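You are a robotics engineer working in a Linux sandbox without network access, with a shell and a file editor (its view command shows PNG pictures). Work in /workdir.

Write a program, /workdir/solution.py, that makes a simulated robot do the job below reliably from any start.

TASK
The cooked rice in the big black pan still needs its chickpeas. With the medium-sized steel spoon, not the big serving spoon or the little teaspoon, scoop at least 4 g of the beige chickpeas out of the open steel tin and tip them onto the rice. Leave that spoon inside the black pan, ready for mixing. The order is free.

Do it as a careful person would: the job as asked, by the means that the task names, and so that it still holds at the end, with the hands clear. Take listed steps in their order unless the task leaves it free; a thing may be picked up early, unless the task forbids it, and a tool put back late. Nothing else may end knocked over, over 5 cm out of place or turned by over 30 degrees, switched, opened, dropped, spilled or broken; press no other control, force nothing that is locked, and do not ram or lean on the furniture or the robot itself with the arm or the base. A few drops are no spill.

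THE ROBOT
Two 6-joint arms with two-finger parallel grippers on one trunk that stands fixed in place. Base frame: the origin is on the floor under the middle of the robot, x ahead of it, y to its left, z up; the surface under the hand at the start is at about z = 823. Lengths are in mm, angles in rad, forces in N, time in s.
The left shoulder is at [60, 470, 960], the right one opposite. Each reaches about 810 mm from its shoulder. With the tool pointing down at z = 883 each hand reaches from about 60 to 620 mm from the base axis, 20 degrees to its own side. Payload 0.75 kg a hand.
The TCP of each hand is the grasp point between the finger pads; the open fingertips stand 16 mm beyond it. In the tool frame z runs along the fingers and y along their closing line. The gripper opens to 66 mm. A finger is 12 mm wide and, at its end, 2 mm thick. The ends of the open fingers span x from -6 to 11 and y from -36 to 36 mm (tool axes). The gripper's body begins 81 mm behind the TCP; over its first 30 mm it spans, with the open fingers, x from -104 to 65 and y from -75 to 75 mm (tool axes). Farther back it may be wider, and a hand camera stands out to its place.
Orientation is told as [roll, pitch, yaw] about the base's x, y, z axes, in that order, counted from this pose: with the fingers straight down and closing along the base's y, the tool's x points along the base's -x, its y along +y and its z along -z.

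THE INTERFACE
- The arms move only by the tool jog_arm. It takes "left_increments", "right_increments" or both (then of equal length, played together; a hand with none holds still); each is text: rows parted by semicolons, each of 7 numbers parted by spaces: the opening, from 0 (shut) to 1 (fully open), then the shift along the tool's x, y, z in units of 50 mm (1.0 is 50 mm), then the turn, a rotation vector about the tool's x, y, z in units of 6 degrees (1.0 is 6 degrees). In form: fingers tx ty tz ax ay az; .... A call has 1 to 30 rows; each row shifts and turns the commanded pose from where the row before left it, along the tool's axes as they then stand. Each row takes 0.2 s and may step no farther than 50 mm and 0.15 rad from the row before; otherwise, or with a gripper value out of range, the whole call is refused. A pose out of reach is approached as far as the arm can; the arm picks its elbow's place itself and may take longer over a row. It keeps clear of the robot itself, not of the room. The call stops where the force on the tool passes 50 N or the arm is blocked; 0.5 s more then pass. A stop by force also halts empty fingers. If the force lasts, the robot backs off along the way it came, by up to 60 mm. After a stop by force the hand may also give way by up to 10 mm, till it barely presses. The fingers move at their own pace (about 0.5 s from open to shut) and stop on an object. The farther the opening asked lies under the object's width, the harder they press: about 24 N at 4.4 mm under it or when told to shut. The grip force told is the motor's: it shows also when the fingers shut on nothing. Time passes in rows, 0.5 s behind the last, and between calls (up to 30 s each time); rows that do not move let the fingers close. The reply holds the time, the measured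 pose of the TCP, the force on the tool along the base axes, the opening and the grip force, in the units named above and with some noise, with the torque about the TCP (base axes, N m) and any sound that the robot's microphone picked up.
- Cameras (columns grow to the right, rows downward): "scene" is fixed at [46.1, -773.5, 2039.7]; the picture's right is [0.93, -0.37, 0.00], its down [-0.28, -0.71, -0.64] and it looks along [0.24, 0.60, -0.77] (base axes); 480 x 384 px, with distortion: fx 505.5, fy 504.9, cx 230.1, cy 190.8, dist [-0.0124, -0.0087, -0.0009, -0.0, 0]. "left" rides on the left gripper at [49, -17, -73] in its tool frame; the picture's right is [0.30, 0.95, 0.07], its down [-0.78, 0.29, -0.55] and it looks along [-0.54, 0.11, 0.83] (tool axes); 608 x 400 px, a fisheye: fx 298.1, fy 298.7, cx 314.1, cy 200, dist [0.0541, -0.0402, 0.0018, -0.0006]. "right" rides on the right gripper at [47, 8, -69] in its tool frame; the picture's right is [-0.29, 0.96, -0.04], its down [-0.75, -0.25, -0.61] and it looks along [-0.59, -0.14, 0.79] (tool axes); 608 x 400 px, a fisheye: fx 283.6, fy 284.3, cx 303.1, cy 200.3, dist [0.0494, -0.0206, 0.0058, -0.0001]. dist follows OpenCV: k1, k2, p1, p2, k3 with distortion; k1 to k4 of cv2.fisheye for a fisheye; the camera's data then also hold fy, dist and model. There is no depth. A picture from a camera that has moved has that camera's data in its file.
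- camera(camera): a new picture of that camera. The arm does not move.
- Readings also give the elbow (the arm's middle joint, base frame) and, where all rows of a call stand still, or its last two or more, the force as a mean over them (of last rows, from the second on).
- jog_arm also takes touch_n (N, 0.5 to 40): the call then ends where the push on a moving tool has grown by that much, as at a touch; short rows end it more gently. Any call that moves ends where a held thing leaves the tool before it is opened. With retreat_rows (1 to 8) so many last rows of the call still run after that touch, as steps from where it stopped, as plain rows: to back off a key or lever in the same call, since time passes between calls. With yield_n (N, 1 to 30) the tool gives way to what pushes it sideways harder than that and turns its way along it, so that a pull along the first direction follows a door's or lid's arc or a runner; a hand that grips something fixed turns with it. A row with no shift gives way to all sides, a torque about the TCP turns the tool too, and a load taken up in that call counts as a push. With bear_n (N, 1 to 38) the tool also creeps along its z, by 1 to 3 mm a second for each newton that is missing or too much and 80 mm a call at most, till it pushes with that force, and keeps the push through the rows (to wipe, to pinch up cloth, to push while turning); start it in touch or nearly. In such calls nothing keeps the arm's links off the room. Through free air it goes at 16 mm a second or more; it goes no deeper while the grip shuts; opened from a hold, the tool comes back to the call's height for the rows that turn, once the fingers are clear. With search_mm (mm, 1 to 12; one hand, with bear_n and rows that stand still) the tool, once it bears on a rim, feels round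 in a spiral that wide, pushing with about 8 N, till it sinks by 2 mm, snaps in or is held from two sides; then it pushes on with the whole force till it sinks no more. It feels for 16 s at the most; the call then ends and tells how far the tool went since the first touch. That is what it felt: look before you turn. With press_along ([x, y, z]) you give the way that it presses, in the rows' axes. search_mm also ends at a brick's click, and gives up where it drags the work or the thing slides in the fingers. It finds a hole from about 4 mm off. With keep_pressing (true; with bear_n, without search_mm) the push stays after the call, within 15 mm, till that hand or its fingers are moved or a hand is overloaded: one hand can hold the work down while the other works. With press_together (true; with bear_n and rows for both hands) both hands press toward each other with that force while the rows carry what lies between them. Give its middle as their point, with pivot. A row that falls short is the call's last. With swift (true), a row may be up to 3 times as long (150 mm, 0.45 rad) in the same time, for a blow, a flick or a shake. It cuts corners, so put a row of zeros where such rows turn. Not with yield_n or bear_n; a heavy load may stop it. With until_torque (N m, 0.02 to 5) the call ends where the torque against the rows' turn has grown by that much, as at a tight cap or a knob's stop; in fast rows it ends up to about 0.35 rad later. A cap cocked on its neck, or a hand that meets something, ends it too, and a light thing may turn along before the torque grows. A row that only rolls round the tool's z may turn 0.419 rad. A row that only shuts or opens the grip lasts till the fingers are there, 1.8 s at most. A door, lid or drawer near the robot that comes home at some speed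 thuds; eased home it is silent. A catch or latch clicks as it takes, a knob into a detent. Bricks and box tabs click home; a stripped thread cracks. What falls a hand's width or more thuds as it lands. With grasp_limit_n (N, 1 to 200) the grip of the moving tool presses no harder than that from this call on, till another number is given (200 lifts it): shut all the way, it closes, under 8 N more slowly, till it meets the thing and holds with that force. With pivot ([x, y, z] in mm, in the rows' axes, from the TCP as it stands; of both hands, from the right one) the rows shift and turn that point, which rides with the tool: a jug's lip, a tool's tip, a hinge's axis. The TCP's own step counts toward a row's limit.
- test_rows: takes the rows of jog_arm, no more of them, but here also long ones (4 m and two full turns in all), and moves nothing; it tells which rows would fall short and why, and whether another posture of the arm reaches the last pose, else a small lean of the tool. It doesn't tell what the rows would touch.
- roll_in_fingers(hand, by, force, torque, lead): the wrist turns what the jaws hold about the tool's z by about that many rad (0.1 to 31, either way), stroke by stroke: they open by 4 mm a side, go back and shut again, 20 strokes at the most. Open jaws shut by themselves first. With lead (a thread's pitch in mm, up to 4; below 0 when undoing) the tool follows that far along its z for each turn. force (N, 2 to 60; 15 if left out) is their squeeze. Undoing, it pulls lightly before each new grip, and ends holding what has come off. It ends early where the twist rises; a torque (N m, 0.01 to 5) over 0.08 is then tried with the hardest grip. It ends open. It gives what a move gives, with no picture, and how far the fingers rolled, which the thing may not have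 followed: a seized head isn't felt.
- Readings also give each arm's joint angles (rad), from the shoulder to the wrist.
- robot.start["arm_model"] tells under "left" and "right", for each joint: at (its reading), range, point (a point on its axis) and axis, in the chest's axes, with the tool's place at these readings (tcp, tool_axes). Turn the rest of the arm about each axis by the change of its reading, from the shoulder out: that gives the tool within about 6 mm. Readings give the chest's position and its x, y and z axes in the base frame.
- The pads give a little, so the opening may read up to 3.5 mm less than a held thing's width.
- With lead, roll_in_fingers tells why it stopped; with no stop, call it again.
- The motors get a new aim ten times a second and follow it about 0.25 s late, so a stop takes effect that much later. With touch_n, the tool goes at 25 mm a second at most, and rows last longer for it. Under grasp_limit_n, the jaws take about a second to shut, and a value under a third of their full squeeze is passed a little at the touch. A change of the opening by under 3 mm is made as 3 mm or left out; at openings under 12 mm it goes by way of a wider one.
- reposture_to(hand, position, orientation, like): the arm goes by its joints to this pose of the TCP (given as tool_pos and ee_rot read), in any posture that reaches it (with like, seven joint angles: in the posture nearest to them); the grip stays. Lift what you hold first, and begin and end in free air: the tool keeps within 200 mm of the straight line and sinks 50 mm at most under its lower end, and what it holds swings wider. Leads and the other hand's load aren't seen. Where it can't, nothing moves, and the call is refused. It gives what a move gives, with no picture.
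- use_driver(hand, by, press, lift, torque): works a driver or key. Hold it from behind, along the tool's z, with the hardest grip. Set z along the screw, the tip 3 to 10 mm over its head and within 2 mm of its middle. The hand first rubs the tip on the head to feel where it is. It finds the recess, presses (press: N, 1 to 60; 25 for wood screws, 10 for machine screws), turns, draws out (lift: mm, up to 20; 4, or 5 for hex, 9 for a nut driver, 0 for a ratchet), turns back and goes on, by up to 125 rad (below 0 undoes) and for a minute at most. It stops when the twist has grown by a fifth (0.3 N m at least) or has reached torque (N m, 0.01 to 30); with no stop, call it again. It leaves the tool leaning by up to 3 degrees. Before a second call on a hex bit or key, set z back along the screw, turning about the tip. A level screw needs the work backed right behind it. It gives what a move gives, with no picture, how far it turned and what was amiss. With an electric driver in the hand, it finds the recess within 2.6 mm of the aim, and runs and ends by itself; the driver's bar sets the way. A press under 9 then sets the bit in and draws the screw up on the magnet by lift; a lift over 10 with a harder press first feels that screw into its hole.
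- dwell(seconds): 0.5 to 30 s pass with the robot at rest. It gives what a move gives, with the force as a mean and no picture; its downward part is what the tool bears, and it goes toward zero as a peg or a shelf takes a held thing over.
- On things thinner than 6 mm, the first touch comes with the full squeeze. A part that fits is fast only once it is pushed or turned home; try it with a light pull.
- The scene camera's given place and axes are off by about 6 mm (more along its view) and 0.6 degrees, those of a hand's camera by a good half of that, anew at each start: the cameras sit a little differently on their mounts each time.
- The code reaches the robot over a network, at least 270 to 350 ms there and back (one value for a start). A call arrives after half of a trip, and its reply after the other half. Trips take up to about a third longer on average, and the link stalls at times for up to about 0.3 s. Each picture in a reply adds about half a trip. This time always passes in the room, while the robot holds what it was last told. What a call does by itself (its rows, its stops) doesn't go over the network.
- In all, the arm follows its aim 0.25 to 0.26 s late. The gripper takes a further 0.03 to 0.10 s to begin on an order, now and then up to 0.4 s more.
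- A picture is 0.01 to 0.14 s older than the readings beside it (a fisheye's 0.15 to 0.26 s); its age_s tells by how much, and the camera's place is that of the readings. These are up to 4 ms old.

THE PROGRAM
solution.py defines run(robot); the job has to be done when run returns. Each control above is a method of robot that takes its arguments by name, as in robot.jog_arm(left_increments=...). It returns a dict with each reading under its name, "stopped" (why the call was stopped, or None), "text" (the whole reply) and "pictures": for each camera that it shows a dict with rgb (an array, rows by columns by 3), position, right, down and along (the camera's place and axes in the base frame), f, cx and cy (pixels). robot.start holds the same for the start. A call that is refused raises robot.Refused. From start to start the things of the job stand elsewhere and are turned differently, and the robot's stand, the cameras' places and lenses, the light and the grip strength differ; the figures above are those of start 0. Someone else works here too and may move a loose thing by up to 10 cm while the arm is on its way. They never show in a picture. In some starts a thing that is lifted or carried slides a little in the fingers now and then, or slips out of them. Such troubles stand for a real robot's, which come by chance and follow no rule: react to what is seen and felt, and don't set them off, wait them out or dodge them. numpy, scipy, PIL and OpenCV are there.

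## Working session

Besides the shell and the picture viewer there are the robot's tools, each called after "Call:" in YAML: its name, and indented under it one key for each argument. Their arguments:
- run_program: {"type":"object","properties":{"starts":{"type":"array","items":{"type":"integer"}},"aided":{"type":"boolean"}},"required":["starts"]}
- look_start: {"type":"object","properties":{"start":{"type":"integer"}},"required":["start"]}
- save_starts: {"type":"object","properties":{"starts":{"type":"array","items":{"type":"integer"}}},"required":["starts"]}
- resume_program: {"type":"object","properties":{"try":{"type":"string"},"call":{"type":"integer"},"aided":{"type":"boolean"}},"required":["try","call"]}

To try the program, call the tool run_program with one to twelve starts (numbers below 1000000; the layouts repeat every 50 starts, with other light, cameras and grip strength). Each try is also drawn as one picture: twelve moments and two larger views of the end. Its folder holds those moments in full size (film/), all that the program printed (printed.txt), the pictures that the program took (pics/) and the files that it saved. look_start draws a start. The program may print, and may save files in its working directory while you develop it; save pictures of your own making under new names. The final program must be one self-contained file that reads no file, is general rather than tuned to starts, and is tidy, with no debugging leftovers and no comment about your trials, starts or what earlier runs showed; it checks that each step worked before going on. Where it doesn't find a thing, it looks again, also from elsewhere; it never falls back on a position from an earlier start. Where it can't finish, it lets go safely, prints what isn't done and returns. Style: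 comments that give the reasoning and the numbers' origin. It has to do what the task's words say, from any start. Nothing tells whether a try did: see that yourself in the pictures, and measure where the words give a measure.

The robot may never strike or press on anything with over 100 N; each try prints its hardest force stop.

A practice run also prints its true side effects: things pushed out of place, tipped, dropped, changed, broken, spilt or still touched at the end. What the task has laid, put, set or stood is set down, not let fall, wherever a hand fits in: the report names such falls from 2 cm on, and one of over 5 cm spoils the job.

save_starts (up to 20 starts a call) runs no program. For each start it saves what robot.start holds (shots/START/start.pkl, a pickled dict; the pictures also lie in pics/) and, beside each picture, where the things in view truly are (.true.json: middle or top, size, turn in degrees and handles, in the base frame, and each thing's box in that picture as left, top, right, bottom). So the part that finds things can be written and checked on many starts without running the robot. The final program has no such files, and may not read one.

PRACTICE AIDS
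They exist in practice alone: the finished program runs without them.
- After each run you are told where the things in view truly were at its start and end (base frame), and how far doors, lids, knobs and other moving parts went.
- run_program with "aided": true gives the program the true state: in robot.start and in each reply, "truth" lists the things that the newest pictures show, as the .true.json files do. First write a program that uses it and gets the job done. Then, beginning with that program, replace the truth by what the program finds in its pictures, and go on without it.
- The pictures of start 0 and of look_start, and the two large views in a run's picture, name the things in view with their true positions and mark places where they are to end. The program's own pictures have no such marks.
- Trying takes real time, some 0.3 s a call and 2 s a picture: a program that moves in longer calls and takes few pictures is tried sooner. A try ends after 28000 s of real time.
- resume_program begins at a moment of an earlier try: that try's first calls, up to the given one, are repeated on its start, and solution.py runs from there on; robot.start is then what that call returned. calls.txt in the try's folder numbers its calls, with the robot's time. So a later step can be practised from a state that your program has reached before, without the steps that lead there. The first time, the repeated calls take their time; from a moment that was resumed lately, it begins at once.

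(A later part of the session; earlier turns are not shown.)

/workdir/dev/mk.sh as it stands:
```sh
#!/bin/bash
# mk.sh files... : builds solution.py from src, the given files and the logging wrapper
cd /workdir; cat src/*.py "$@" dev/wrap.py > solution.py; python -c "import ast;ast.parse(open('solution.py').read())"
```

View /tmp/m.png

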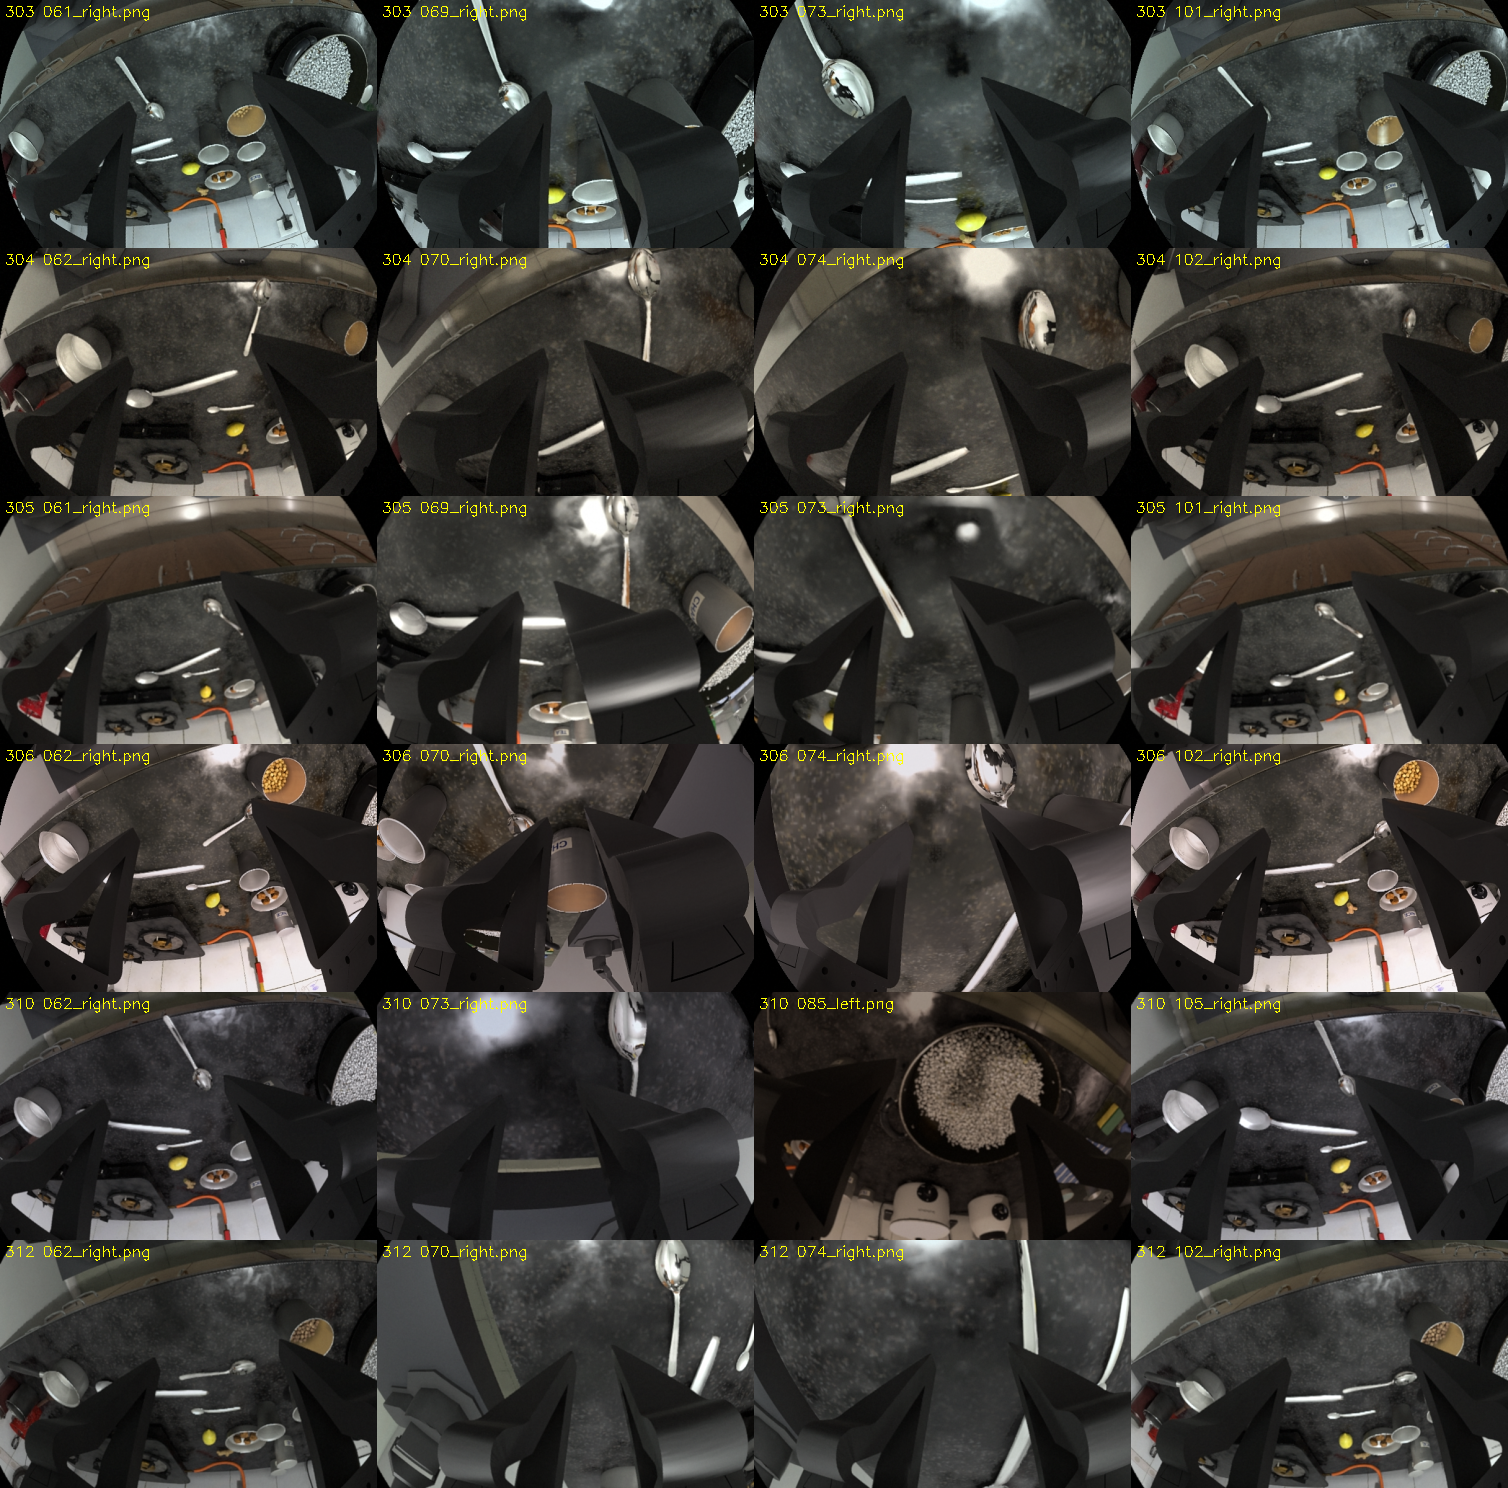

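Call:
run_program:
  starts: [415,416,417,418,419,420,421,422,423,424,425,426]
  aided: false

```text
start 415: the program ran to its end; ended at 299 s after 113 calls; force stops 0; side effects: none; picture: runs/051_start415/film.png
truly, at the start (base frame, mm): spoon middle [299.0, -345.0, 838.0], turned 70.0 degrees; chickpea tin middle [381.0, -171.0, 879.0], turned -166.0 degrees; black cooking pan middle [350.0, 133.0, 886.0], turned -100.0 degrees; steel tumbler middle [498.0, -333.0, 875.0], turned -53.0 degrees; steel tumbler middle [558.0, -176.0, 875.0], turned -71.0 degrees
truly, at the end (base frame, mm): spoon middle [351.0, 136.0, 879.0], turned 41.0 degrees; chickpea tin middle [382.0, -170.0, 879.0], turned -165.0 degrees; black cooking pan middle [350.0, 133.0, 886.0], turned -100.0 degrees; steel tumbler middle [498.0, -333.0, 875.0], turned -53.0 degrees; steel rice spoon middle [465.0, -586.0, 841.0], turned -46.0 degrees; chickpea tin lid middle [613.0, 370.0, 837.0], turned -123.0 degrees; sponge middle [320.0, 583.0, 846.0]; teaspoon middle [563.0, -452.0, 834.0], turned -95.0 degrees; tea pan middle [299.0, -867.0, 879.0], turned -91.0 degrees
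truly, parts that move: top left drawer unit drawer slides from 0 (shut) to 475 (open) mm: 0 at the start, 0 to 0 on the way, 0 at the end; rice cooker heat dial turns from 210 (shut) to 0 (open) degrees: 210 at the start, 210 to 210 on the way, 210 at the end; blender speed dial turns from 0 (shut) to 120 (open) degrees: 0 at the start, 0 to 0 on the way, 0 at the end; large burner knob turns from 0 (shut) to 180 (open) degrees: 0 at the start, 0 to 0 on the way, 0 at the end
About 9.7 g of chickpeas show on the rice.
The spoon lies in the pan.

start 416: the program ran to its end; ended at 285 s after 113 calls; force stops 0; side effects: none; picture: runs/051_start416/film.png
truly, at the start (base frame, mm): spoon middle [441.0, -276.0, 829.0], turned 106.0 degrees; chickpea tin middle [354.0, -110.0, 870.0], turned -97.0 degrees; black cooking pan middle [469.0, 169.0, 876.0], turned 78.0 degrees; steel tumbler middle [606.0, -222.0, 866.0], turned -121.0 degrees; steel tumbler middle [648.0, -102.0, 866.0], turned -135.0 degrees
truly, at the end (base frame, mm): spoon middle [463.0, 166.0, 873.0], turned 63.0 degrees; chickpea tin middle [359.0, -108.0, 870.0], turned -97.0 degrees; black cooking pan middle [469.0, 169.0, 876.0], turned 78.0 degrees; chickpea tin lid middle [510.0, 500.0, 828.0], turned -129.0 degrees; top left drawer unit drawer middle [497.0, 280.0, 691.0], slid to 0.0 (shut 0.0, open 475.0); rice cooker heat dial middle [776.0, 198.0, 872.0], turned to 210.0 degrees (shut 210.0, open 0.0); steel rice spoon middle [553.0, -454.0, 832.0], turned -93.0 degrees
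truly, parts that move: rice cooker heat dial turns from 210 (shut) to 0 (open) degrees: 210 at the start, 210 to 210 on the way, 210 at the end; top left drawer unit drawer slides from 0 (shut) to 475 (open) mm: 0 at the start, 0 to 0 on the way, 0 at the end; left pot cupboard door turns from 0 (shut) to 108 (open) degrees: 0 at the start, 0 to 0 on the way, 0 at the end; blender speed dial turns from 0 (shut) to 120 (open) degrees: 0 at the start, 0 to 0 on the way, 0 at the end; second left drawer unit drawer slides from 0 (shut) to 475 (open) mm: 0 at the start, 0 to 0 on the way, 0 at the end
About 13.6 g of chickpeas show on the rice.
The spoon lies in the pan.

start 417: the program ran to its end; ended at 287 s after 111 calls; force stops 0; side effects: none; picture: runs/051_start417/film.png
truly, at the start (base frame, mm): spoon middle [421.0, -159.0, 831.0], turned 155.0 degrees; chickpea tin middle [445.0, 16.0, 872.0], turned -12.0 degrees; black cooking pan middle [410.0, 295.0, 879.0], turned -63.0 degrees; steel tumbler middle [619.0, -127.0, 868.0], turned -67.0 degrees
truly, at the end (base frame, mm): spoon middle [404.0, 294.0, 872.0], turned 69.0 degrees; chickpea tin middle [445.0, 16.0, 872.0], turned -12.0 degrees; black cooking pan middle [410.0, 295.0, 879.0], turned -63.0 degrees; top left drawer unit drawer middle [522.0, 373.0, 693.0], slid to 0.0 (shut 0.0, open 475.0); tea pan middle [509.0, -710.0, 871.0], turned -83.0 degrees; sponge middle [321.0, 727.0, 838.0]
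truly, parts that move: left pot cupboard door turns from 0 (shut) to 108 (open) degrees: 0 at the start, 0 to 0 on the way, 0 at the end; top left drawer unit drawer slides from 0 (shut) to 475 (open) mm: 0 at the start, 0 to 0 on the way, 0 at the end; rice cooker heat dial turns from 210 (shut) to 0 (open) degrees: 210 at the start, 210 to 210 on the way, 210 at the end; blender speed dial turns from 0 (shut) to 120 (open) degrees: 0 at the start, 0 to 0 on the way, 0 at the end
About 7.4 g of chickpeas show on the rice.
The spoon lies in the pan.

start 418: the program ran to its end; ended at 289 s after 114 calls; force stops 0; side effects: none; picture: runs/051_start418/film.png
truly, at the start (base frame, mm): spoon middle [530.0, -241.0, 829.0], turned 9.0 degrees; chickpea tin middle [464.0, -52.0, 870.0], turned -119.0 degrees; black cooking pan middle [581.0, 274.0, 877.0], turned -79.0 degrees
truly, at the end (base frame, mm): spoon middle [577.0, 277.0, 873.0], turned 60.0 degrees; chickpea tin middle [464.0, -51.0, 870.0], turned -119.0 degrees; black cooking pan middle [581.0, 274.0, 877.0], turned -79.0 degrees; top left drawer unit drawer middle [647.0, 347.0, 691.0], slid to 0.0 (shut 0.0, open 475.0); chickpea tin lid middle [755.0, 555.0, 828.0], turned -95.0 degrees
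truly, parts that move: left pot cupboard door turns from 0 (shut) to 108 (open) degrees: 0 at the start, 0 to 0 on the way, 0 at the end; rice cooker heat dial turns from 210 (shut) to 0 (open) degrees: 210 at the start, 210 to 210 on the way, 210 at the end; second left drawer unit drawer slides from 0 (shut) to 475 (open) mm: 0 at the start, 0 to 0 on the way, 0 at the end; blender speed dial turns from 0 (shut) to 120 (open) degrees: 0 at the start, 0 to 0 on the way, 0 at the end; top left drawer unit drawer slides from 0 (shut) to 475 (open) mm: 0 at the start, 0 to 0 on the way, 0 at the end
About 15.6 g of chickpeas show on the rice.
The spoon lies in the pan.

start 419: the program ran to its end; ended at 349 s after 145 calls; force stops 0; side effects: none; picture: runs/051_start419/film.png
truly, at the start (base frame, mm): spoon middle [402.0, -342.0, 821.0], turned 145.0 degrees; chickpea tin middle [331.0, -107.0, 863.0], turned -19.0 degrees; black cooking pan middle [462.0, 198.0, 869.0], turned -100.0 degrees; steel tumbler middle [546.0, -180.0, 859.0], turned -67.0 degrees
truly, at the end (base frame, mm): spoon middle [466.0, 198.0, 866.0], turned 68.0 degrees; chickpea tin middle [332.0, -106.0, 863.0], turned -19.0 degrees; black cooking pan middle [462.0, 198.0, 869.0], turned -100.0 degrees; chickpea tin lid middle [647.0, 404.0, 820.0], turned -80.0 degrees; top left drawer unit drawer middle [559.0, 240.0, 684.0], slid to 0.0 (shut 0.0, open 475.0); sponge middle [416.0, 622.0, 829.0]; tea pan middle [374.0, -827.0, 862.0], turned -92.0 degrees
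truly, parts that move: top left drawer unit drawer slides from 0 (shut) to 475 (open) mm: 0 at the start, 0 to 0 on the way, 0 at the end; rice cooker heat dial turns from 210 (shut) to 0 (open) degrees: 210 at the start, 210 to 210 on the way, 210 at the end; large burner knob turns from 0 (shut) to 180 (open) degrees: 0 at the start, 0 to 0 on the way, 0 at the end; left pot cupboard door turns from 0 (shut) to 108 (open) degrees: 0 at the start, 0 to 0 on the way, 0 at the end; blender speed dial turns from 0 (shut) to 120 (open) degrees: 0 at the start, 0 to 0 on the way, 0 at the end; second left drawer unit drawer slides from 0 (shut) to 475 (open) mm: 0 at the start, 0 to 0 on the way, 0 at the end
Trouble: the spoon is no longer where it was.
About 9.2 g of chickpeas show on the rice.
The spoon lies in the pan.

start 420: the program ran to its end; ended at 277 s after 106 calls; force stops 0; side effects: none; picture: runs/051_start420/film.png
truly, at the start (base frame, mm): spoon middle [375.0, -301.0, 830.0], turned -172.0 degrees; chickpea tin middle [349.0, -163.0, 871.0], turned -144.0 degrees; black cooking pan middle [389.0, 107.0, 878.0], turned -161.0 degrees; steel tumbler middle [560.0, -68.0, 867.0], turned -58.0 degrees; steel tumbler middle [644.0, -149.0, 867.0], turned -141.0 degrees; teaspoon middle [644.0, -380.0, 826.0], turned -81.0 degrees
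truly, at the end (base frame, mm): spoon middle [388.0, 105.0, 871.0], turned 35.0 degrees; chickpea tin middle [349.0, -163.0, 871.0], turned -144.0 degrees; black cooking pan middle [389.0, 107.0, 878.0], turned -161.0 degrees; steel tumbler middle [560.0, -68.0, 867.0], turned -58.0 degrees; top left drawer unit drawer middle [494.0, 284.0, 692.0], slid to 0.0 (shut 0.0, open 475.0); tea pan middle [427.0, -797.0, 871.0], turned -86.0 degrees; steel rice spoon middle [555.0, -506.0, 833.0], turned -74.0 degrees
truly, parts that move: rice cooker heat dial turns from 210 (shut) to 0 (open) degrees: 210 at the start, 210 to 210 on the way, 210 at the end; top left drawer unit drawer slides from 0 (shut) to 475 (open) mm: 0 at the start, 0 to 0 on the way, 0 at the end; large burner knob turns from 0 (shut) to 180 (open) degrees: 0 at the start, 0 to 0 on the way, 0 at the end; left pot cupboard door turns from 0 (shut) to 108 (open) degrees: 0 at the start, 0 to 0 on the way, 0 at the end; blender speed dial turns from 0 (shut) to 120 (open) degrees: 0 at the start, 0 to 0 on the way, 0 at the end; second left drawer unit drawer slides from 0 (shut) to 475 (open) mm: 0 at the start, 0 to 0 on the way, 0 at the end
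About 10.8 g of chickpeas show on the rice.
The spoon lies in the pan.

start 421: the program ran to its end; ended at 274 s after 105 calls; force stops 0; side effects: none; picture: runs/051_start421/film.png
truly, at the start (base frame, mm): spoon middle [303.0, -296.0, 837.0], turned -11.0 degrees; chickpea tin middle [393.0, -191.0, 879.0], turned -97.0 degrees; black cooking pan middle [487.0, 95.0, 885.0], turned 88.0 degrees; sponge middle [410.0, 579.0, 845.0]; chickpea tin lid middle [647.0, 387.0, 837.0], turned -94.0 degrees; steel tumbler middle [604.0, -178.0, 875.0], turned -66.0 degrees; dish brush middle [414.0, 775.0, 848.0], turned -90.0 degrees; dish cloth middle [636.0, 631.0, 830.0], its own corners [[529.0, 758.0, 830.0], [508.0, 533.0, 831.0], [736.0, 509.0, 830.0], [758.0, 735.0, 830.0]], 100% lying open; steel tumbler middle [620.0, -301.0, 875.0], turned -130.0 degrees
truly, at the end (base frame, mm): spoon middle [470.0, 113.0, 880.0], turned 67.0 degrees; chickpea tin middle [394.0, -191.0, 879.0], turned -97.0 degrees; black cooking pan middle [487.0, 95.0, 885.0], turned 88.0 degrees; top left drawer unit drawer middle [540.0, 193.0, 700.0], slid to 0.0 (shut 0.0, open 475.0); chickpea tin lid middle [647.0, 387.0, 837.0], turned -94.0 degrees; steel tumbler middle [604.0, -178.0, 875.0], turned -66.0 degrees; steel rice spoon middle [529.0, -579.0, 840.0], turned -78.0 degrees; rice cooker heat dial middle [801.0, 65.0, 881.0], turned to 210.0 degrees (shut 210.0, open 0.0); tea pan middle [322.0, -868.0, 878.0], turned -94.0 degrees
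truly, parts that move: rice cooker heat dial turns from 210 (shut) to 0 (open) degrees: 210 at the start, 210 to 210 on the way, 210 at the end; top left drawer unit drawer slides from 0 (shut) to 475 (open) mm: 0 at the start, 0 to 0 on the way, 0 at the end; left pot cupboard door turns from 0 (shut) to 108 (open) degrees: 0 at the start, 0 to 0 on the way, 0 at the end; blender speed dial turns from 0 (shut) to 120 (open) degrees: 0 at the start, 0 to 0 on the way, 0 at the end; second left drawer unit drawer slides from 0 (shut) to 475 (open) mm: 0 at the start, 0 to 0 on the way, 0 at the end
About 9.0 g of chickpeas show on the rice.
The spoon lies in the pan.

start 422: the program ran to its end; ended at 666 s after 273 calls; force stops 0; side effects: none; picture: runs/051_start422/film.png
truly, at the start (base frame, mm): spoon middle [401.0, -287.0, 832.0], turned 6.0 degrees; chickpea tin middle [478.0, -131.0, 873.0], turned 173.0 degrees; black cooking pan middle [504.0, 122.0, 879.0], turned 117.0 degrees; steel tumbler middle [606.0, -156.0, 869.0], turned -59.0 degrees; steel tumbler middle [599.0, -263.0, 869.0], turned -60.0 degrees
truly, at the end (base frame, mm): spoon middle [442.0, 33.0, 896.0], turned 30.0 degrees; chickpea tin middle [479.0, -130.0, 873.0], turned 173.0 degrees; black cooking pan middle [504.0, 122.0, 879.0], turned 117.0 degrees; sponge middle [373.0, 603.0, 839.0]; dish brush middle [361.0, 798.0, 843.0], turned -85.0 degrees
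truly, parts that move: rice cooker heat dial turns from 210 (shut) to 0 (open) degrees: 210 at the start, 210 to 210 on the way, 210 at the end; top left drawer unit drawer slides from 0 (shut) to 475 (open) mm: 0 at the start, 0 to 0 on the way, 0 at the end; large burner knob turns from 0 (shut) to 180 (open) degrees: 0 at the start, 0 to 0 on the way, 0 at the end; left pot cupboard door turns from 0 (shut) to 108 (open) degrees: 0 at the start, 0 to 0 on the way, 0 at the end; blender speed dial turns from 0 (shut) to 120 (open) degrees: 0 at the start, 0 to 0 on the way, 0 at the end; second left drawer unit drawer slides from 0 (shut) to 475 (open) mm: 0 at the start, 0 to 0 on the way, 0 at the end
Trouble: the right arm stopped: stopped in row 1 (right hand): the held thing left the tool; the commanded pose is now the measured one.
Trouble: the spoon is not in view.
Trouble: the spoon is not in view.
Trouble: the spoon does not show from closer by.
Trouble: the spoon is not in view.
Trouble: the spoon is not in view.
Trouble: the spoon is not in view.
Trouble: the spoon is not in view.
Not done: 4 g of chickpeas have not been seen on the rice.
Not done: the spoon has not been seen lying in the pan.

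start 423: the program ran to its end; ended at 287 s after 109 calls; force stops 0; side effects: none; picture: runs/051_start423/film.png
truly, at the start (base frame, mm): spoon middle [453.0, -209.0, 832.0], turned -143.0 degrees; chickpea tin middle [456.0, -71.0, 873.0], turned 101.0 degrees; black cooking pan middle [609.0, 253.0, 880.0], turned -90.0 degrees
truly, at the end (base frame, mm): spoon middle [591.0, 263.0, 872.0], turned 29.0 degrees; chickpea tin middle [466.0, -76.0, 873.0], turned 93.0 degrees; black cooking pan middle [609.0, 253.0, 880.0], turned -90.0 degrees; top left drawer unit drawer middle [641.0, 307.0, 694.0], slid to 0.0 (shut 0.0, open 475.0); chickpea tin lid middle [754.0, 497.0, 831.0], turned -96.0 degrees; tea pan middle [389.0, -747.0, 872.0], turned -96.0 degrees; steel rice spoon middle [545.0, -443.0, 835.0], turned -68.0 degrees; rice cooker heat dial middle [898.0, 170.0, 875.0], turned to 210.0 degrees (shut 210.0, open 0.0); steel tumbler middle [694.0, -72.0, 869.0], turned -61.0 degrees
truly, parts that move: large burner knob turns from 0 (shut) to 180 (open) degrees: 0 at the start, 0 to 0 on the way, 0 at the end; left pot cupboard door turns from 0 (shut) to 108 (open) degrees: 0 at the start, 0 to 0 on the way, 0 at the end; top left drawer unit drawer slides from 0 (shut) to 475 (open) mm: 0 at the start, 0 to 0 on the way, 0 at the end; rice cooker heat dial turns from 210 (shut) to 0 (open) degrees: 210 at the start, 210 to 210 on the way, 210 at the end; blender speed dial turns from 0 (shut) to 120 (open) degrees: 0 at the start, 0 to 0 on the way, 0 at the end
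About 12.4 g of chickpeas show on the rice.
The spoon lies in the pan.

start 424: the program ran to its end; ended at 285 s after 110 calls; force stops 0; side effects: none; picture: runs/051_start424/film.png
truly, at the start (base frame, mm): spoon middle [381.0, -128.0, 820.0], turned -92.0 degrees; chickpea tin middle [518.0, -149.0, 861.0], turned -129.0 degrees; black cooking pan middle [479.0, 181.0, 868.0], turned -165.0 degrees
truly, at the end (base frame, mm): spoon middle [476.0, 182.0, 861.0], turned 67.0 degrees; chickpea tin middle [518.0, -150.0, 861.0], turned -129.0 degrees; black cooking pan middle [479.0, 181.0, 868.0], turned -165.0 degrees; chickpea tin lid middle [587.0, 470.0, 819.0], turned -52.0 degrees; top left drawer unit drawer middle [548.0, 239.0, 682.0], slid to 0.0 (shut 0.0, open 475.0); sponge middle [377.0, 609.0, 828.0]
truly, parts that move: top left drawer unit drawer slides from 0 (shut) to 475 (open) mm: 0 at the start, 0 to 0 on the way, 0 at the end; rice cooker heat dial turns from 210 (shut) to 0 (open) degrees: 210 at the start, 210 to 210 on the way, 210 at the end; left pot cupboard door turns from 0 (shut) to 108 (open) degrees: 0 at the start, 0 to 0 on the way, 0 at the end
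About 11.6 g of chickpeas show on the rice.
The spoon lies in the pan.

start 425: the program ran to its end; ended at 274 s after 108 calls; force stops 0; side effects: none; picture: runs/051_start425/film.png
truly, at the start (base frame, mm): spoon middle [392.0, -296.0, 835.0], turned -3.0 degrees; chickpea tin middle [431.0, -86.0, 876.0], turned -176.0 degrees; black cooking pan middle [460.0, 177.0, 883.0], turned 175.0 degrees; steel tumbler middle [543.0, -60.0, 872.0], turned -144.0 degrees
truly, at the end (base frame, mm): spoon middle [460.0, 173.0, 876.0], turned 70.0 degrees; chickpea tin middle [433.0, -84.0, 876.0], turned -176.0 degrees; black cooking pan middle [460.0, 177.0, 883.0], turned 175.0 degrees; top left drawer unit drawer middle [481.0, 289.0, 697.0], slid to 0.0 (shut 0.0, open 475.0); steel tumbler middle [543.0, -60.0, 872.0], turned -144.0 degrees; chickpea tin lid middle [617.0, 461.0, 834.0], turned -74.0 degrees; rice cooker heat dial middle [758.0, 200.0, 878.0], turned to 210.0 degrees (shut 210.0, open 0.0); tea pan middle [418.0, -792.0, 876.0], turned -86.0 degrees; steel rice spoon middle [557.0, -419.0, 838.0], turned -75.0 degrees
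truly, parts that move: rice cooker heat dial turns from 210 (shut) to 0 (open) degrees: 210 at the start, 210 to 210 on the way, 210 at the end; top left drawer unit drawer slides from 0 (shut) to 475 (open) mm: 0 at the start, 0 to 0 on the way, 0 at the end; large burner knob turns from 0 (shut) to 180 (open) degrees: 0 at the start, 0 to 0 on the way, 0 at the end; blender speed dial turns from 0 (shut) to 120 (open) degrees: 0 at the start, 0 to 0 on the way, 0 at the end
About 12.1 g of chickpeas show on the rice.
The spoon lies in the pan.

start 426: the program ran to its end; ended at 454 s after 190 calls; force stops 0; side effects: none; picture: runs/051_start426/film.png
truly, at the start (base frame, mm): spoon middle [394.0, -342.0, 838.0], turned 26.0 degrees; chickpea tin middle [374.0, -166.0, 879.0], turned -37.0 degrees; black cooking pan middle [404.0, 135.0, 886.0], turned -171.0 degrees; steel tumbler middle [514.0, -205.0, 875.0], turned -119.0 degrees; steel tumbler middle [558.0, -298.0, 875.0], turned -131.0 degrees
truly, at the end (base frame, mm): spoon middle [404.0, 133.0, 877.0], turned 41.0 degrees; chickpea tin middle [373.0, -166.0, 879.0], turned -37.0 degrees; black cooking pan middle [404.0, 135.0, 886.0], turned -171.0 degrees; chickpea tin lid middle [552.0, 434.0, 837.0], turned -53.0 degrees; top left drawer unit drawer middle [493.0, 216.0, 700.0], slid to 0.0 (shut 0.0, open 475.0); steel rice spoon middle [495.0, -545.0, 841.0], turned -54.0 degrees; steel tumbler middle [558.0, -298.0, 875.0], turned -131.0 degrees
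truly, parts that move: rice cooker heat dial turns from 210 (shut) to 0 (open) degrees: 210 at the start, 210 to 210 on the way, 210 at the end; top left drawer unit drawer slides from 0 (shut) to 475 (open) mm: 0 at the start, 0 to 0 on the way, 0 at the end; blender speed dial turns from 0 (shut) to 120 (open) degrees: 0 at the start, 0 to 0 on the way, 0 at the end; large burner knob turns from 0 (shut) to 180 (open) degrees: 0 at the start, 0 to 0 on the way, 0 at the end; left pot cupboard door turns from 0 (shut) to 108 (open) degrees: 0 at the start, 0 to 0 on the way, 0 at the end; second left drawer unit drawer slides from 0 (shut) to 475 (open) mm: 0 at the start, 0 to 0 on the way, 0 at the end
Trouble: the spoon is no longer where it was.
Trouble: the right fingers have missed their place on the spoon: they shut to 1.6 mm.
About 7.4 g of chickpeas show on the rice.
The spoon lies in the pan.
```

View /workdir/runs/051_start422/film.png

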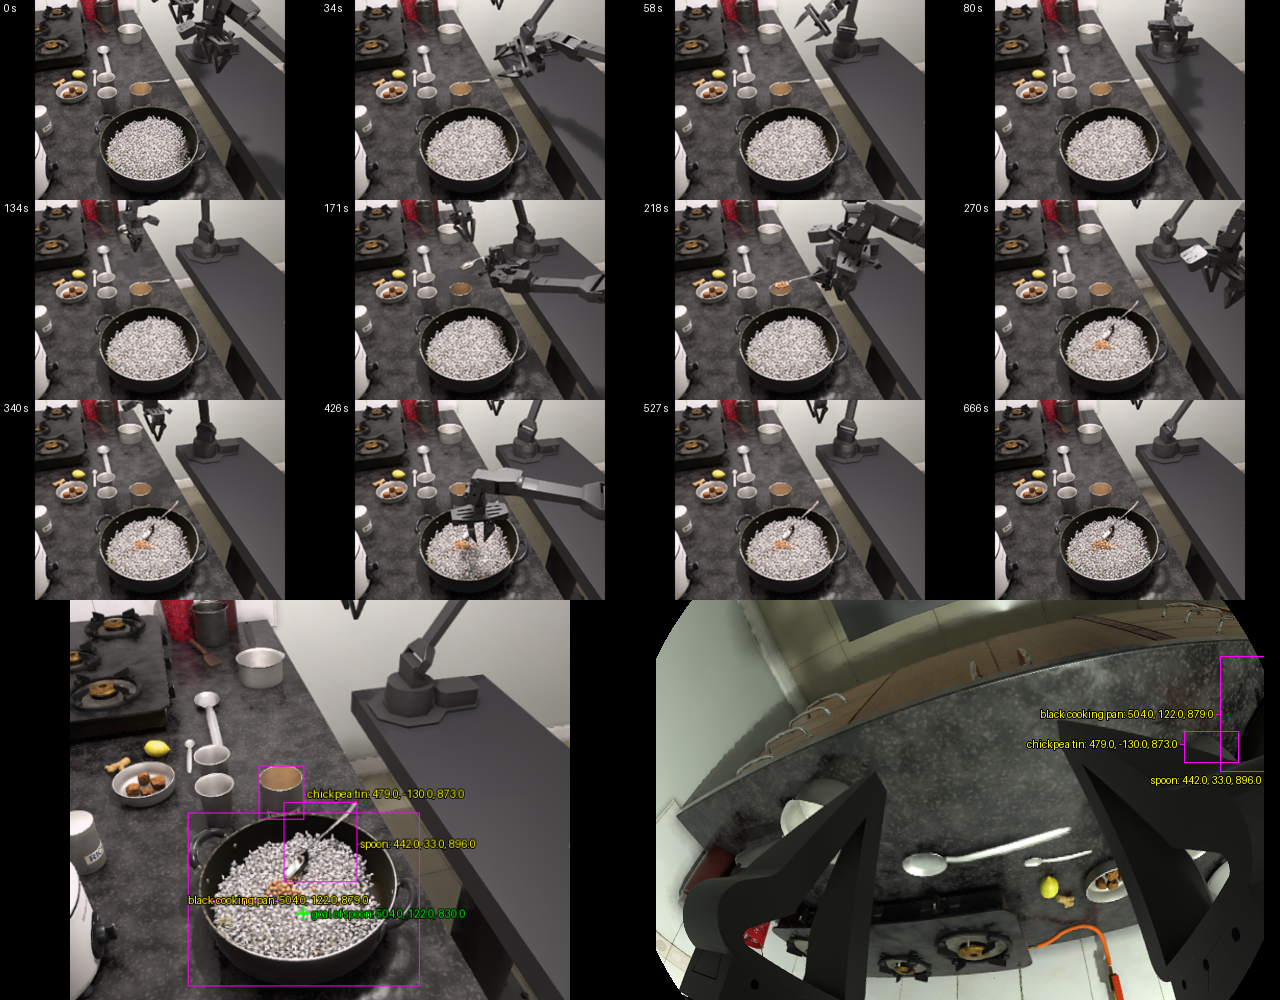

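```bash
cd /workdir && sed -n 50,85p runs/051_start422/calls.txt | cut -c1-200; ls runs/051_start422/pics | grep png | tr '\n' ' '
```

```text
50 98.0 s camera
51 134.5 s jog_arm
52 134.8 s camera
53 137.5 s jog_arm
54 137.9 s camera
55 140.3 s jog_arm
56 142.5 s jog_arm
57 142.9 s camera
58 145.4 s jog_arm
59 145.7 s camera
60 147.2 s jog_arm
61 150.5 s jog_arm
62 153.9 s jog_arm
63 158.2 s jog_arm
64 162.5 s jog_arm
65 164.9 s jog_arm
66 166.2 s jog_arm
67 168.8 s jog_arm
68 171.2 s jog_arm
69 171.6 s camera
70 176.8 s jog_arm
71 181.3 s jog_arm
72 183.8 s jog_arm
73 185.2 s jog_arm
74 186.4 s jog_arm
75 188.9 s jog_arm
76 193.3 s jog_arm
77 197.8 s jog_arm
78 201.7 s jog_arm
79 203.5 s jog_arm
80 203.9 s camera
81 207.2 s jog_arm
82 212.5 s jog_arm
83 217.8 s jog_arm
84 220.7 s jog_arm
85 225.0 s jog_arm
000_left.png 000_right.png 000_scene.png 006_left.png 009_left.png 011_left.png 014_left.png 016_left.png 019_left.png 022_left.png 024_left.png 027_left.png 029_left.png 033_right.png 036_right.png 039_right.png 041_right.png 044_right.png 046_right.png 049_right.png 051_right.png 054_right.png 056_right.png 059_right.png 061_right.png 064_right.png 067_right.png 069_right.png 073_right.png 075_right.png 088_right.png 102_right.png 109_left.png 126_left.png 128_left.png 130_left.png 133_left.png 136_right.png 138_right.png 140_right.png 143_right.png 145_right.png 155_left.png 158_left.png 160_left.png 162_left.png 165_right.png 168_right.png 170_right.png 172_right.png 174_right.png 184_left.png 186_left.png 189_left.png 191_left.png 194_right.png 196_right.png 198_right.png 200_right.png 203_left.png 205_left.png 215_left.png 217_left.png 219_left.png 221_left.png 224_right.png 226_right.png 228_right.png 231_right.png 233_right.png 243_left.png 245_left.png 248_right.png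 250_right.png 252_right.png 255_right.png 257_right.png 267_left.png 269_left.png 271_left.png 273_left.png 276_right.png 278_right.png 280_right.png 282_right.png 292_left.png 294_left.png 296_left.png 299_right.png 301_right.png 304_right.png 306_right.png 308_right.png 
```

```bash
cd /workdir && sed -n 84,98p runs/051_start422/calls.txt | cut -c1-200; cat dev/wrap.py; cat dev/off.py; cat dev/t.sh; cat dev/inj.py | head -40
```

```text
84 220.7 s jog_arm
85 225.0 s jog_arm
86 225.3 s camera
87 229.7 s jog_arm
88 236.5 s jog_arm
89 238.0 s jog_arm
90 239.0 s reposture_to
91 240.1 s jog_arm
92 242.7 s jog_arm
93 246.0 s jog_arm
94 247.0 s reposture_to
95 248.3 s jog_arm
96 250.9 s jog_arm
97 256.0 s jog_arm
98 257.7 s jog_arm

# ======== development wrapper (not part of the final program) ========
import pickle, sys, traceback, time as _time
np.set_printoptions(precision=1, suppress=True, linewidth=200)
LOG = []
_out = open('trace.txt', 'w'); _print = print
def note(*a, **k): _print(*a, **k, file=_out, flush=True)
def print(*a, **k): note('>>', *a, **k); _print(*a, **k)
def _tag():
    f = sys._getframe(2); names = []
    while f:
        n = f.f_code.co_name
        if n in ('run', '_run'): break
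        if n not in ('_send', '_play', 'follow', 'through', 'call', '<lambda>', '<listcomp>'): names.append(f'{n}')
        f = f.f_back
    return '/'.join(names[::-1][-3:])
JOB = []
_init = Job.__init__
def _init2(s, robot): JOB.append(s); _init(s, robot)
Job.__init__ = _init2
def _plain(v):
    if isinstance(v, Pose): return ('Pose', v.at.tolist(), v.axes.tolist())
    if isinstance(v, np.ndarray): return ('array', v.tolist()) if v.size < 200 else ('big', v.shape, __import__('base64').b64encode(__import__('zlib').compress(np.round(v * 100).astype(np.int16).tobytes())))
    if isinstance(v, (list, tuple)): return [_plain(x) for x in v]
    if isinstance(v, dict): return {k: _plain(x) for k, x in v.items()}
    if isinstance(v, np.generic): return v.item()
    return v if isinstance(v, (int, float, str, bool)) else None
def _rich(v):
    if isinstance(v, tuple): return Pose(v[1], np.array(v[2])) if v[0] == 'Pose' else np.array(v[1]) if v[0] == 'array' else np.frombuffer(__import__('zlib').decompress(__import__('base64').b64decode(v[2])), np.int16).reshape(v[1]) / 100
    return [_rich(x) for x in v] if isinstance(v, list) else {k: _rich(x) for k, x in v.items()} if isinstance(v, dict) else v
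def _parts(j): return dict(job=j, rig=j.rig, left=j.left, right=j.right)
def _state():
    if JOB: return {n: {k: _plain(v) for k, v in vars(o).items() if k not in ('rig', 'arms', 'left', 'right', 'robot', 'reading', 'aim')} for n, o in _parts(JOB[0]).items()}
def restore(robot, state):
    j = Job(robot)
    for n, o in _parts(j).items(): vars(o).update({k: _rich(v) for k, v in state[n].items()})
    return j
class Spy:
    def __init__(s, robot):
        s._r = robot; s.Refused = robot.Refused; s.n = 0
        s.start = robot.start
        if 't' not in s.start:
            s.start = dict(robot.dwell(seconds=0.5)); s.n += 1
        s.last = s.start; s.truth = {}; s._take(s.start)
        LOG.append(dict(n=0, tag='start', kind='start', r=dict(s.start)))
    def d(s):
        j = JOB[0]
        if not hasattr(j, 'dev_shift') and j.tin is not None and 'chickpea tin' in s.truth:
            j.dev_shift = j.tin - 50 * Z - s.truth['chickpea tin']['centre']; note('frame shift', j.dev_shift)
        return getattr(j, 'dev_shift', 0)
    def _take(s, r):
        T = r.get('truth') or []
        if isinstance(T, dict): T = T['things']
        for t in T: s.truth[t['name']] = dict(t, n=s.n)
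        if 't' in r: s.last = r
    def __getattr__(s, name):
        def call(**kw):
            tag = _tag(); r = getattr(s._r, name)(**kw); s.n += 1; s._take(r)
            e = dict(n=s.n, tag=tag, kind=name, kw={k: v for k, v in kw.items() if 'incr' not in k}, r=dict(r))
            arm = sys._getframe(1).f_locals.get('self')
            if isinstance(arm, Arm): e.update(side=arm.side, cal={a.side: (a.offset.copy(), a.mount.copy(), a.stand.at, a.stand.axes) for a in (arm.rig.left, arm.rig.right)})
            if name == 'jog_arm':
                side = arm.side; e.update(aim=arm.aim.copy(), way=arm.way.astype(int), width=arm.width, state=_state())
                old = arm.rig.reading; arm.rig.reading = r; P = arm.pose; arm.rig.reading = old
                path = sys._getframe(2).f_locals.get('path'); o = f"  #{s.n} t{r['t']:.0f} {side[0].upper()} {tag} p{P.at}"
                if path is not None: o += f" err{P.at - arm.forward(path[-1]).at}"; e['goal'] = path[-1]
                o += f" op{r['left_opening']}/{r['right_opening']} F{np.round(r[side + '_wrist_force']).astype(int)}"
                t = s.truth.get('spoon')
                if t and t['n'] == s.n and t.get('handles'):
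                    h = np.array(t['handles'][0]) + s.d(); c = np.array(t['centre']) + s.d()
                    if norm(c - P.at) < 130: o += f" | c{P.inverse @ c} h{P.inverse @ h} y{t['yaw']:.0f} t{t['tilt']}"
                if r['stopped']: o += ' STOP ' + r['stopped']
                snd = [l for l in r['text'].split('\n') if 'sound' in l.lower() or 'heard' in l.lower()]
                note(o, *snd)
            elif name == 'camera':
                e['reading'] = {k: v for k, v in s.last.items() if k not in ('pictures', 'text', 'truth', 'arm_model')}
                note(f"  #{s.n} cam {kw['camera']} {tag}")
            LOG.append(e); return r
        return call
_run = run
def run(robot):
    spy = Spy(robot)
    try: _run(spy)
    except Exception as e: note('CRASH', traceback.format_exc()); _print('CRASH', repr(e)[:150])
    finally: pickle.dump(LOG, open('log.pkl', 'wb')); note('CPU', _time.process_time())
# offline helpers
import sys,glob,pickle,json,os
_src=''.join(open(f).read() for f in sorted(glob.glob('/workdir/src/*.py')))
exec(compile(_src,'src','exec'))
np.set_printoptions(precision=1,suppress=True,linewidth=200)
A=lambda *v: np.array(v,float)
class Fake:
    def __init__(s,i): s.start=pickle.load(open(f'/workdir/shots/{i}/start.pkl','rb'))
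def things(i):
    T={}
    for c in ['scene','left','right']:
        for t in json.load(open(f'/workdir/shots/{i}/pics/000_{c}.true.json'))['things']: T[t['name'] if t['name']!='steel tumbler' else 'tumbler%d'%t['centre'][0]]=t
    return T
def log(run): return pickle.load(open(f'/workdir/runs/{run}/log.pkl','rb'))
def tr(r,name):
    T=r.get('truth') or []
    if isinstance(T,dict): T=T['things']
    for t in T:
        if t['name']==name: return t
def pictures(run,cal='last'):
    """rig and the Picture objects of a run, with the run's last calibration"""
    L=log(run); rig=Rig(type('F',(),dict(start=L[0]['r']))); out=[]
    for e in L:
        for k,v in e.get('cal',{}).items(): a=getattr(rig,k); a.offset,a.mount,a.stand=v[0],v[1],Pose(*v[2:])
    T={}
    for e in L:
        t=e['r'].get('truth') or []
        for x in (t['things'] if isinstance(t,dict) else t): T[x['name']]=x
        if e['kind']=='camera' and e['kw']['camera']!='scene':
            s=e['kw']['camera']; rig.reading=e['reading']; P=Picture(e['r']['pictures'][s],getattr(rig,s)); P.n=e['n']; P.tag=e['tag']; P.truth=dict(T); P.e=e; out.append(P)
    if run.startswith('015'):
        f=f'/workdir/runs/{run}/cal.pkl'
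        if not os.path.exists(f): print('cal',calibrate((rig.left,rig.right),out[:20])); pickle.dump([(a.offset,a.mount,a.stand.at,a.stand.axes) for a in (rig.left,rig.right)],open(f,'wb'))
        for a,v in zip((rig.left,rig.right),pickle.load(open(f,'rb'))): a.offset,a.mount,a.stand=v[0],v[1],Pose(*v[2:])
        for P in out: P.place()
    return rig,out
def draw(P,*poses,text=''):
    im=cv2.resize(P.rgb[...,::-1].astype(np.uint8),None,fx=1,fy=1)
    for pose,c in zip(poses,[(0,255,0),(0,0,255),(255,255,0)]):
        for p in P.project(pose@OUTLINE): cv2.circle(im,tuple((p*16).astype(int).clip(-99999,99999).tolist()),12,c,-1,cv2.LINE_AA,4)
    cv2.putText(im,text,(4,392),0,0.5,(0,255,255),1); return im
def sheet(ims,cols=3,scale=1,out='/tmp/m.png'):
    ims=list(ims)
    while len(ims)%cols: ims.append(ims[0]*0)
    cv2.imwrite(out,cv2.resize(np.vstack([np.hstack(ims[i:i+cols]) for i in range(0,len(ims),cols)]),None,fx=scale,fy=scale,interpolation=cv2.INTER_AREA))
#!/bin/bash
# t.sh run [from [to]] : the trace after the survey, shortened
grep -v "look_round/" /workdir/runs/$1/trace.txt | awk -v a=${2:-0} -v b=${3:-9999} '/^  #/{n=substr($1,2)+0} n>=a&&n<=b' | grep -v "^  File\|^    \|Traceback" | sed 's/attempt\///; s/  */ /g; s/\[ /[/g; s/ \]/]/g; s/; the commanded pose.*//' | cut -c1-230

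_shut = Job.shut_on_spoon; _done = []
def _shut2(self, arm, hold, *a):
    if hold is PEN_HOLD and not _done:
        _done.append(1); raise Trouble('injected miss')
    _shut(self, arm, hold, *a)
Job.shut_on_spoon = _shut2
```

```bash
cd /workdir && dev/mk.sh && tail -3 solution.py
```

```text
    try: _run(spy)
    except Exception as e: note('CRASH', traceback.format_exc()); _print('CRASH', repr(e)[:150])
    finally: pickle.dump(LOG, open('log.pkl', 'wb')); note('CPU', _time.process_time())
```

Call:
run_program:
  starts: [422,426]
  aided: true

```text
start 422: the program ran to its end; ended at 274 s after 103 calls; force stops 0; side effects: none; picture: runs/052_start422/film.png
truly, at the start (base frame, mm): spoon middle [401.0, -287.0, 832.0], turned 6.0 degrees; chickpea tin middle [478.0, -131.0, 873.0], turned 173.0 degrees; black cooking pan middle [504.0, 122.0, 879.0], turned 117.0 degrees; steel tumbler middle [606.0, -156.0, 869.0], turned -59.0 degrees; steel tumbler middle [599.0, -263.0, 869.0], turned -60.0 degrees
truly, at the end (base frame, mm): spoon middle [488.0, 135.0, 876.0], turned 63.0 degrees; chickpea tin middle [478.0, -131.0, 873.0], turned 173.0 degrees; black cooking pan middle [504.0, 122.0, 879.0], turned 117.0 degrees; top left drawer unit drawer middle [535.0, 229.0, 694.0], slid to 0.0 (shut 0.0, open 475.0); rice cooker heat dial middle [806.0, 123.0, 875.0], turned to 210.0 degrees (shut 210.0, open 0.0); steel tumbler middle [606.0, -156.0, 869.0], turned -59.0 degrees; chickpea tin lid middle [656.0, 483.0, 831.0], turned -60.0 degrees
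truly, parts that move: rice cooker heat dial turns from 210 (shut) to 0 (open) degrees: 210 at the start, 210 to 210 on the way, 210 at the end; top left drawer unit drawer slides from 0 (shut) to 475 (open) mm: 0 at the start, 0 to 0 on the way, 0 at the end; large burner knob turns from 0 (shut) to 180 (open) degrees: 0 at the start, 0 to 0 on the way, 0 at the end; left pot cupboard door turns from 0 (shut) to 108 (open) degrees: 0 at the start, 0 to 0 on the way, 0 at the end; blender speed dial turns from 0 (shut) to 120 (open) degrees: 0 at the start, 0 to 0 on the way, 0 at the end
About 11.6 g of chickpeas show on the rice.
The spoon lies in the pan.

start 426: the program ran to its end; ended at 352 s after 135 calls; force stops 0; side effects: none; picture: runs/052_start426/film.png
truly, at the start (base frame, mm): spoon middle [394.0, -342.0, 838.0], turned 26.0 degrees; chickpea tin middle [374.0, -166.0, 879.0], turned -37.0 degrees; black cooking pan middle [404.0, 135.0, 886.0], turned -171.0 degrees; steel tumbler middle [514.0, -205.0, 875.0], turned -119.0 degrees; steel tumbler middle [558.0, -298.0, 875.0], turned -131.0 degrees
truly, at the end (base frame, mm): spoon middle [408.0, 135.0, 878.0], turned 41.0 degrees; chickpea tin middle [376.0, -164.0, 879.0], turned -37.0 degrees; black cooking pan middle [404.0, 135.0, 886.0], turned -171.0 degrees; chickpea tin lid middle [552.0, 434.0, 837.0], turned -53.0 degrees; top left drawer unit drawer middle [493.0, 216.0, 700.0], slid to 0.0 (shut 0.0, open 475.0); steel rice spoon middle [495.0, -545.0, 841.0], turned -54.0 degrees; steel tumbler middle [558.0, -298.0, 875.0], turned -131.0 degrees
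truly, parts that move: rice cooker heat dial turns from 210 (shut) to 0 (open) degrees: 210 at the start, 210 to 210 on the way, 210 at the end; top left drawer unit drawer slides from 0 (shut) to 475 (open) mm: 0 at the start, 0 to 0 on the way, 0 at the end; blender speed dial turns from 0 (shut) to 120 (open) degrees: 0 at the start, 0 to 0 on the way, 0 at the end; large burner knob turns from 0 (shut) to 180 (open) degrees: 0 at the start, 0 to 0 on the way, 0 at the end; second left drawer unit drawer slides from 0 (shut) to 475 (open) mm: 0 at the start, 0 to 0 on the way, 0 at the end
About 4.6 g of chickpeas show on the rice.
About 12.1 g of chickpeas show on the rice.
The spoon lies in the pan.
```

```bash
cd /workdir && dev/t.sh 052_start422 78 92; echo; grep -l "left the tool" runs/04[0-9]_*/trace.txt | while read f; do echo $f $(grep "STOP" $f | sed 's/ p\[.*op/ op/; s/; the commanded.*//; s/F\[.*STOP//' | cut -c1-150); done; ls -d runs/04[0-9]_* runs/05* | wc -l
```

```text
 #78 cam right scoop/hover_over_tin/look
tin seen [0. 1.5 0.]
steel 0.9 -6.0
way [475. -128.5 822.] -25 (-12, 42, 76)
way [488.1 105.9 867.] -25 (0, 30, 56)
 #79 t203 R scoop/move p[418.8 -143.1 1012.3] err[2. -1.8 -0.6] op65.9/1.6 F[1 2 5] | c[4.5 3.5 61.6] h[3.2 0.2 34.8] y14 t76
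 #80 t208 R scoop/move p[387.7 -148. 957.2] err[-0.3 1.1 0.8] op65.9/1.6 F[8 11 -5] | c[6.9 4.8 62.5] h[5.6 0.4 36.2] y15 t42
 #81 t213 R scoop/move p[343.6 -158.4 934.7] err[0.1 1.8 3.3] op65.9/1.6 F[-3 -6 8] | c[6.5 5. 61.1] h[5.6 0.9 35.5] y15 t4
 #82 t216 R scoop/move p[323.5 -164.1 995.7] err[-0.4 1.2 -0.8] op65.9/1.6 F[3 10 -14] | c[6.7 3.8 61.6] h[5.9 0.2 35.9] y15 t3
way [488.1 105.9 867.] -25 (0, 30, 56)
 #83 t221 R pour/move p[347.7 36.2 1033.1] err[-2.5 2.3 1.6] op65.9/1.6 F[-5 -14 3] | c[5.6 4.8 61.8] h[4.5 0.8 35.7] y30 t3
 #84 cam left pour/look
pan seen [0. 0. 0.]
way [488.1 105.9 867.] -25 (0, 30, 56)
 #85 t225 R pour/move p[404.2 61. 1020.] err[1.3 -1.3 -0.6] op65.9/1.6 F[-10 -21 -6] | c[7.5 3.7 64.1] h[6. -0.3 38.] y27 t56
 #86 t232 R pour/move p[375. 50.5 1005.] err[49.4 29.9 -53.2] op65.9/1.6 F[6 20 -3] | c[14.9 3.4 64.8] h[10.2 -0.5 39.4] y19 t41
 #87 t234 R pour/move p[325.6 21.3 1056.4] err[0. 0.8 -1.8] op65.9/1.6 F[7 18 -2] | c[14.3 3.5 64.9] h[10.4 -0.4 39.2] y21 t35
 #88 cam left weigh/look
>> About 11.6 g of chickpeas show on the rice.
meeting [-30. 0. 0.] [70. 35. -0.] 193
 #89 t239 R pass_to_left/offer/swing p[451.8 75.6 1024.4] err[0.8 -0.5 0.3] op65.9/1.6 F[-12 -13 2] | c[17.9 3.4 67.8] h[12.7 -0.5 42.] y61 t35
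 #90 t243 L pass_to_left/take_over/swing p[504.8 213.3 1038.4] err[0.2 0.9 0.6] op44.1/1.6 F[-22 7 -7] | c[-45.1 12.2 88.1] h[-70.9 8.5 89.] y61 t34
 #91 cam left take_over/review_hold/look
review [3.9 -11.6 0.] [0. -0. -4.7] 0.56
 #92 t246 L pass_to_left/take_over/move p[479.5 114.9 1009.9] err[0. -0.4 0.1] op44.1/1.6 F[6 -2 7] | c[22. -0. 7.9] h[-4.5 -1.4 7.8] y61 t35

runs/041_start36/trace.txt #58 t143 R take_like_a_pen/offer/swing opped in row 13 (right hand): the held thing left the tool
runs/043_start73/trace.txt #6 t149 R move opped in row 8 (right hand): the held thing left the tool #77 t310 R move opped in row 8 (right hand): the held thing left the tool #129 t424 R move opped in row 7 (right hand): the held thing left the tool #279 t773 R move opped in row 6 (right hand): the held thing left the tool
runs/044_start73/trace.txt #133 t435 R move opped in row 6 (right hand): the held thing left the tool #337 t878 R move opped in row 6 (right hand): the held thing left the tool
runs/047_start133/trace.txt #224 t568 R pass_to_left/offer/swing opped in row 10 (right hand): the held thing left the tool
runs/047_start62/trace.txt #62 t147 R attempt/pick_up/move opped in row 6 (right hand): the held thing left the tool
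89
```

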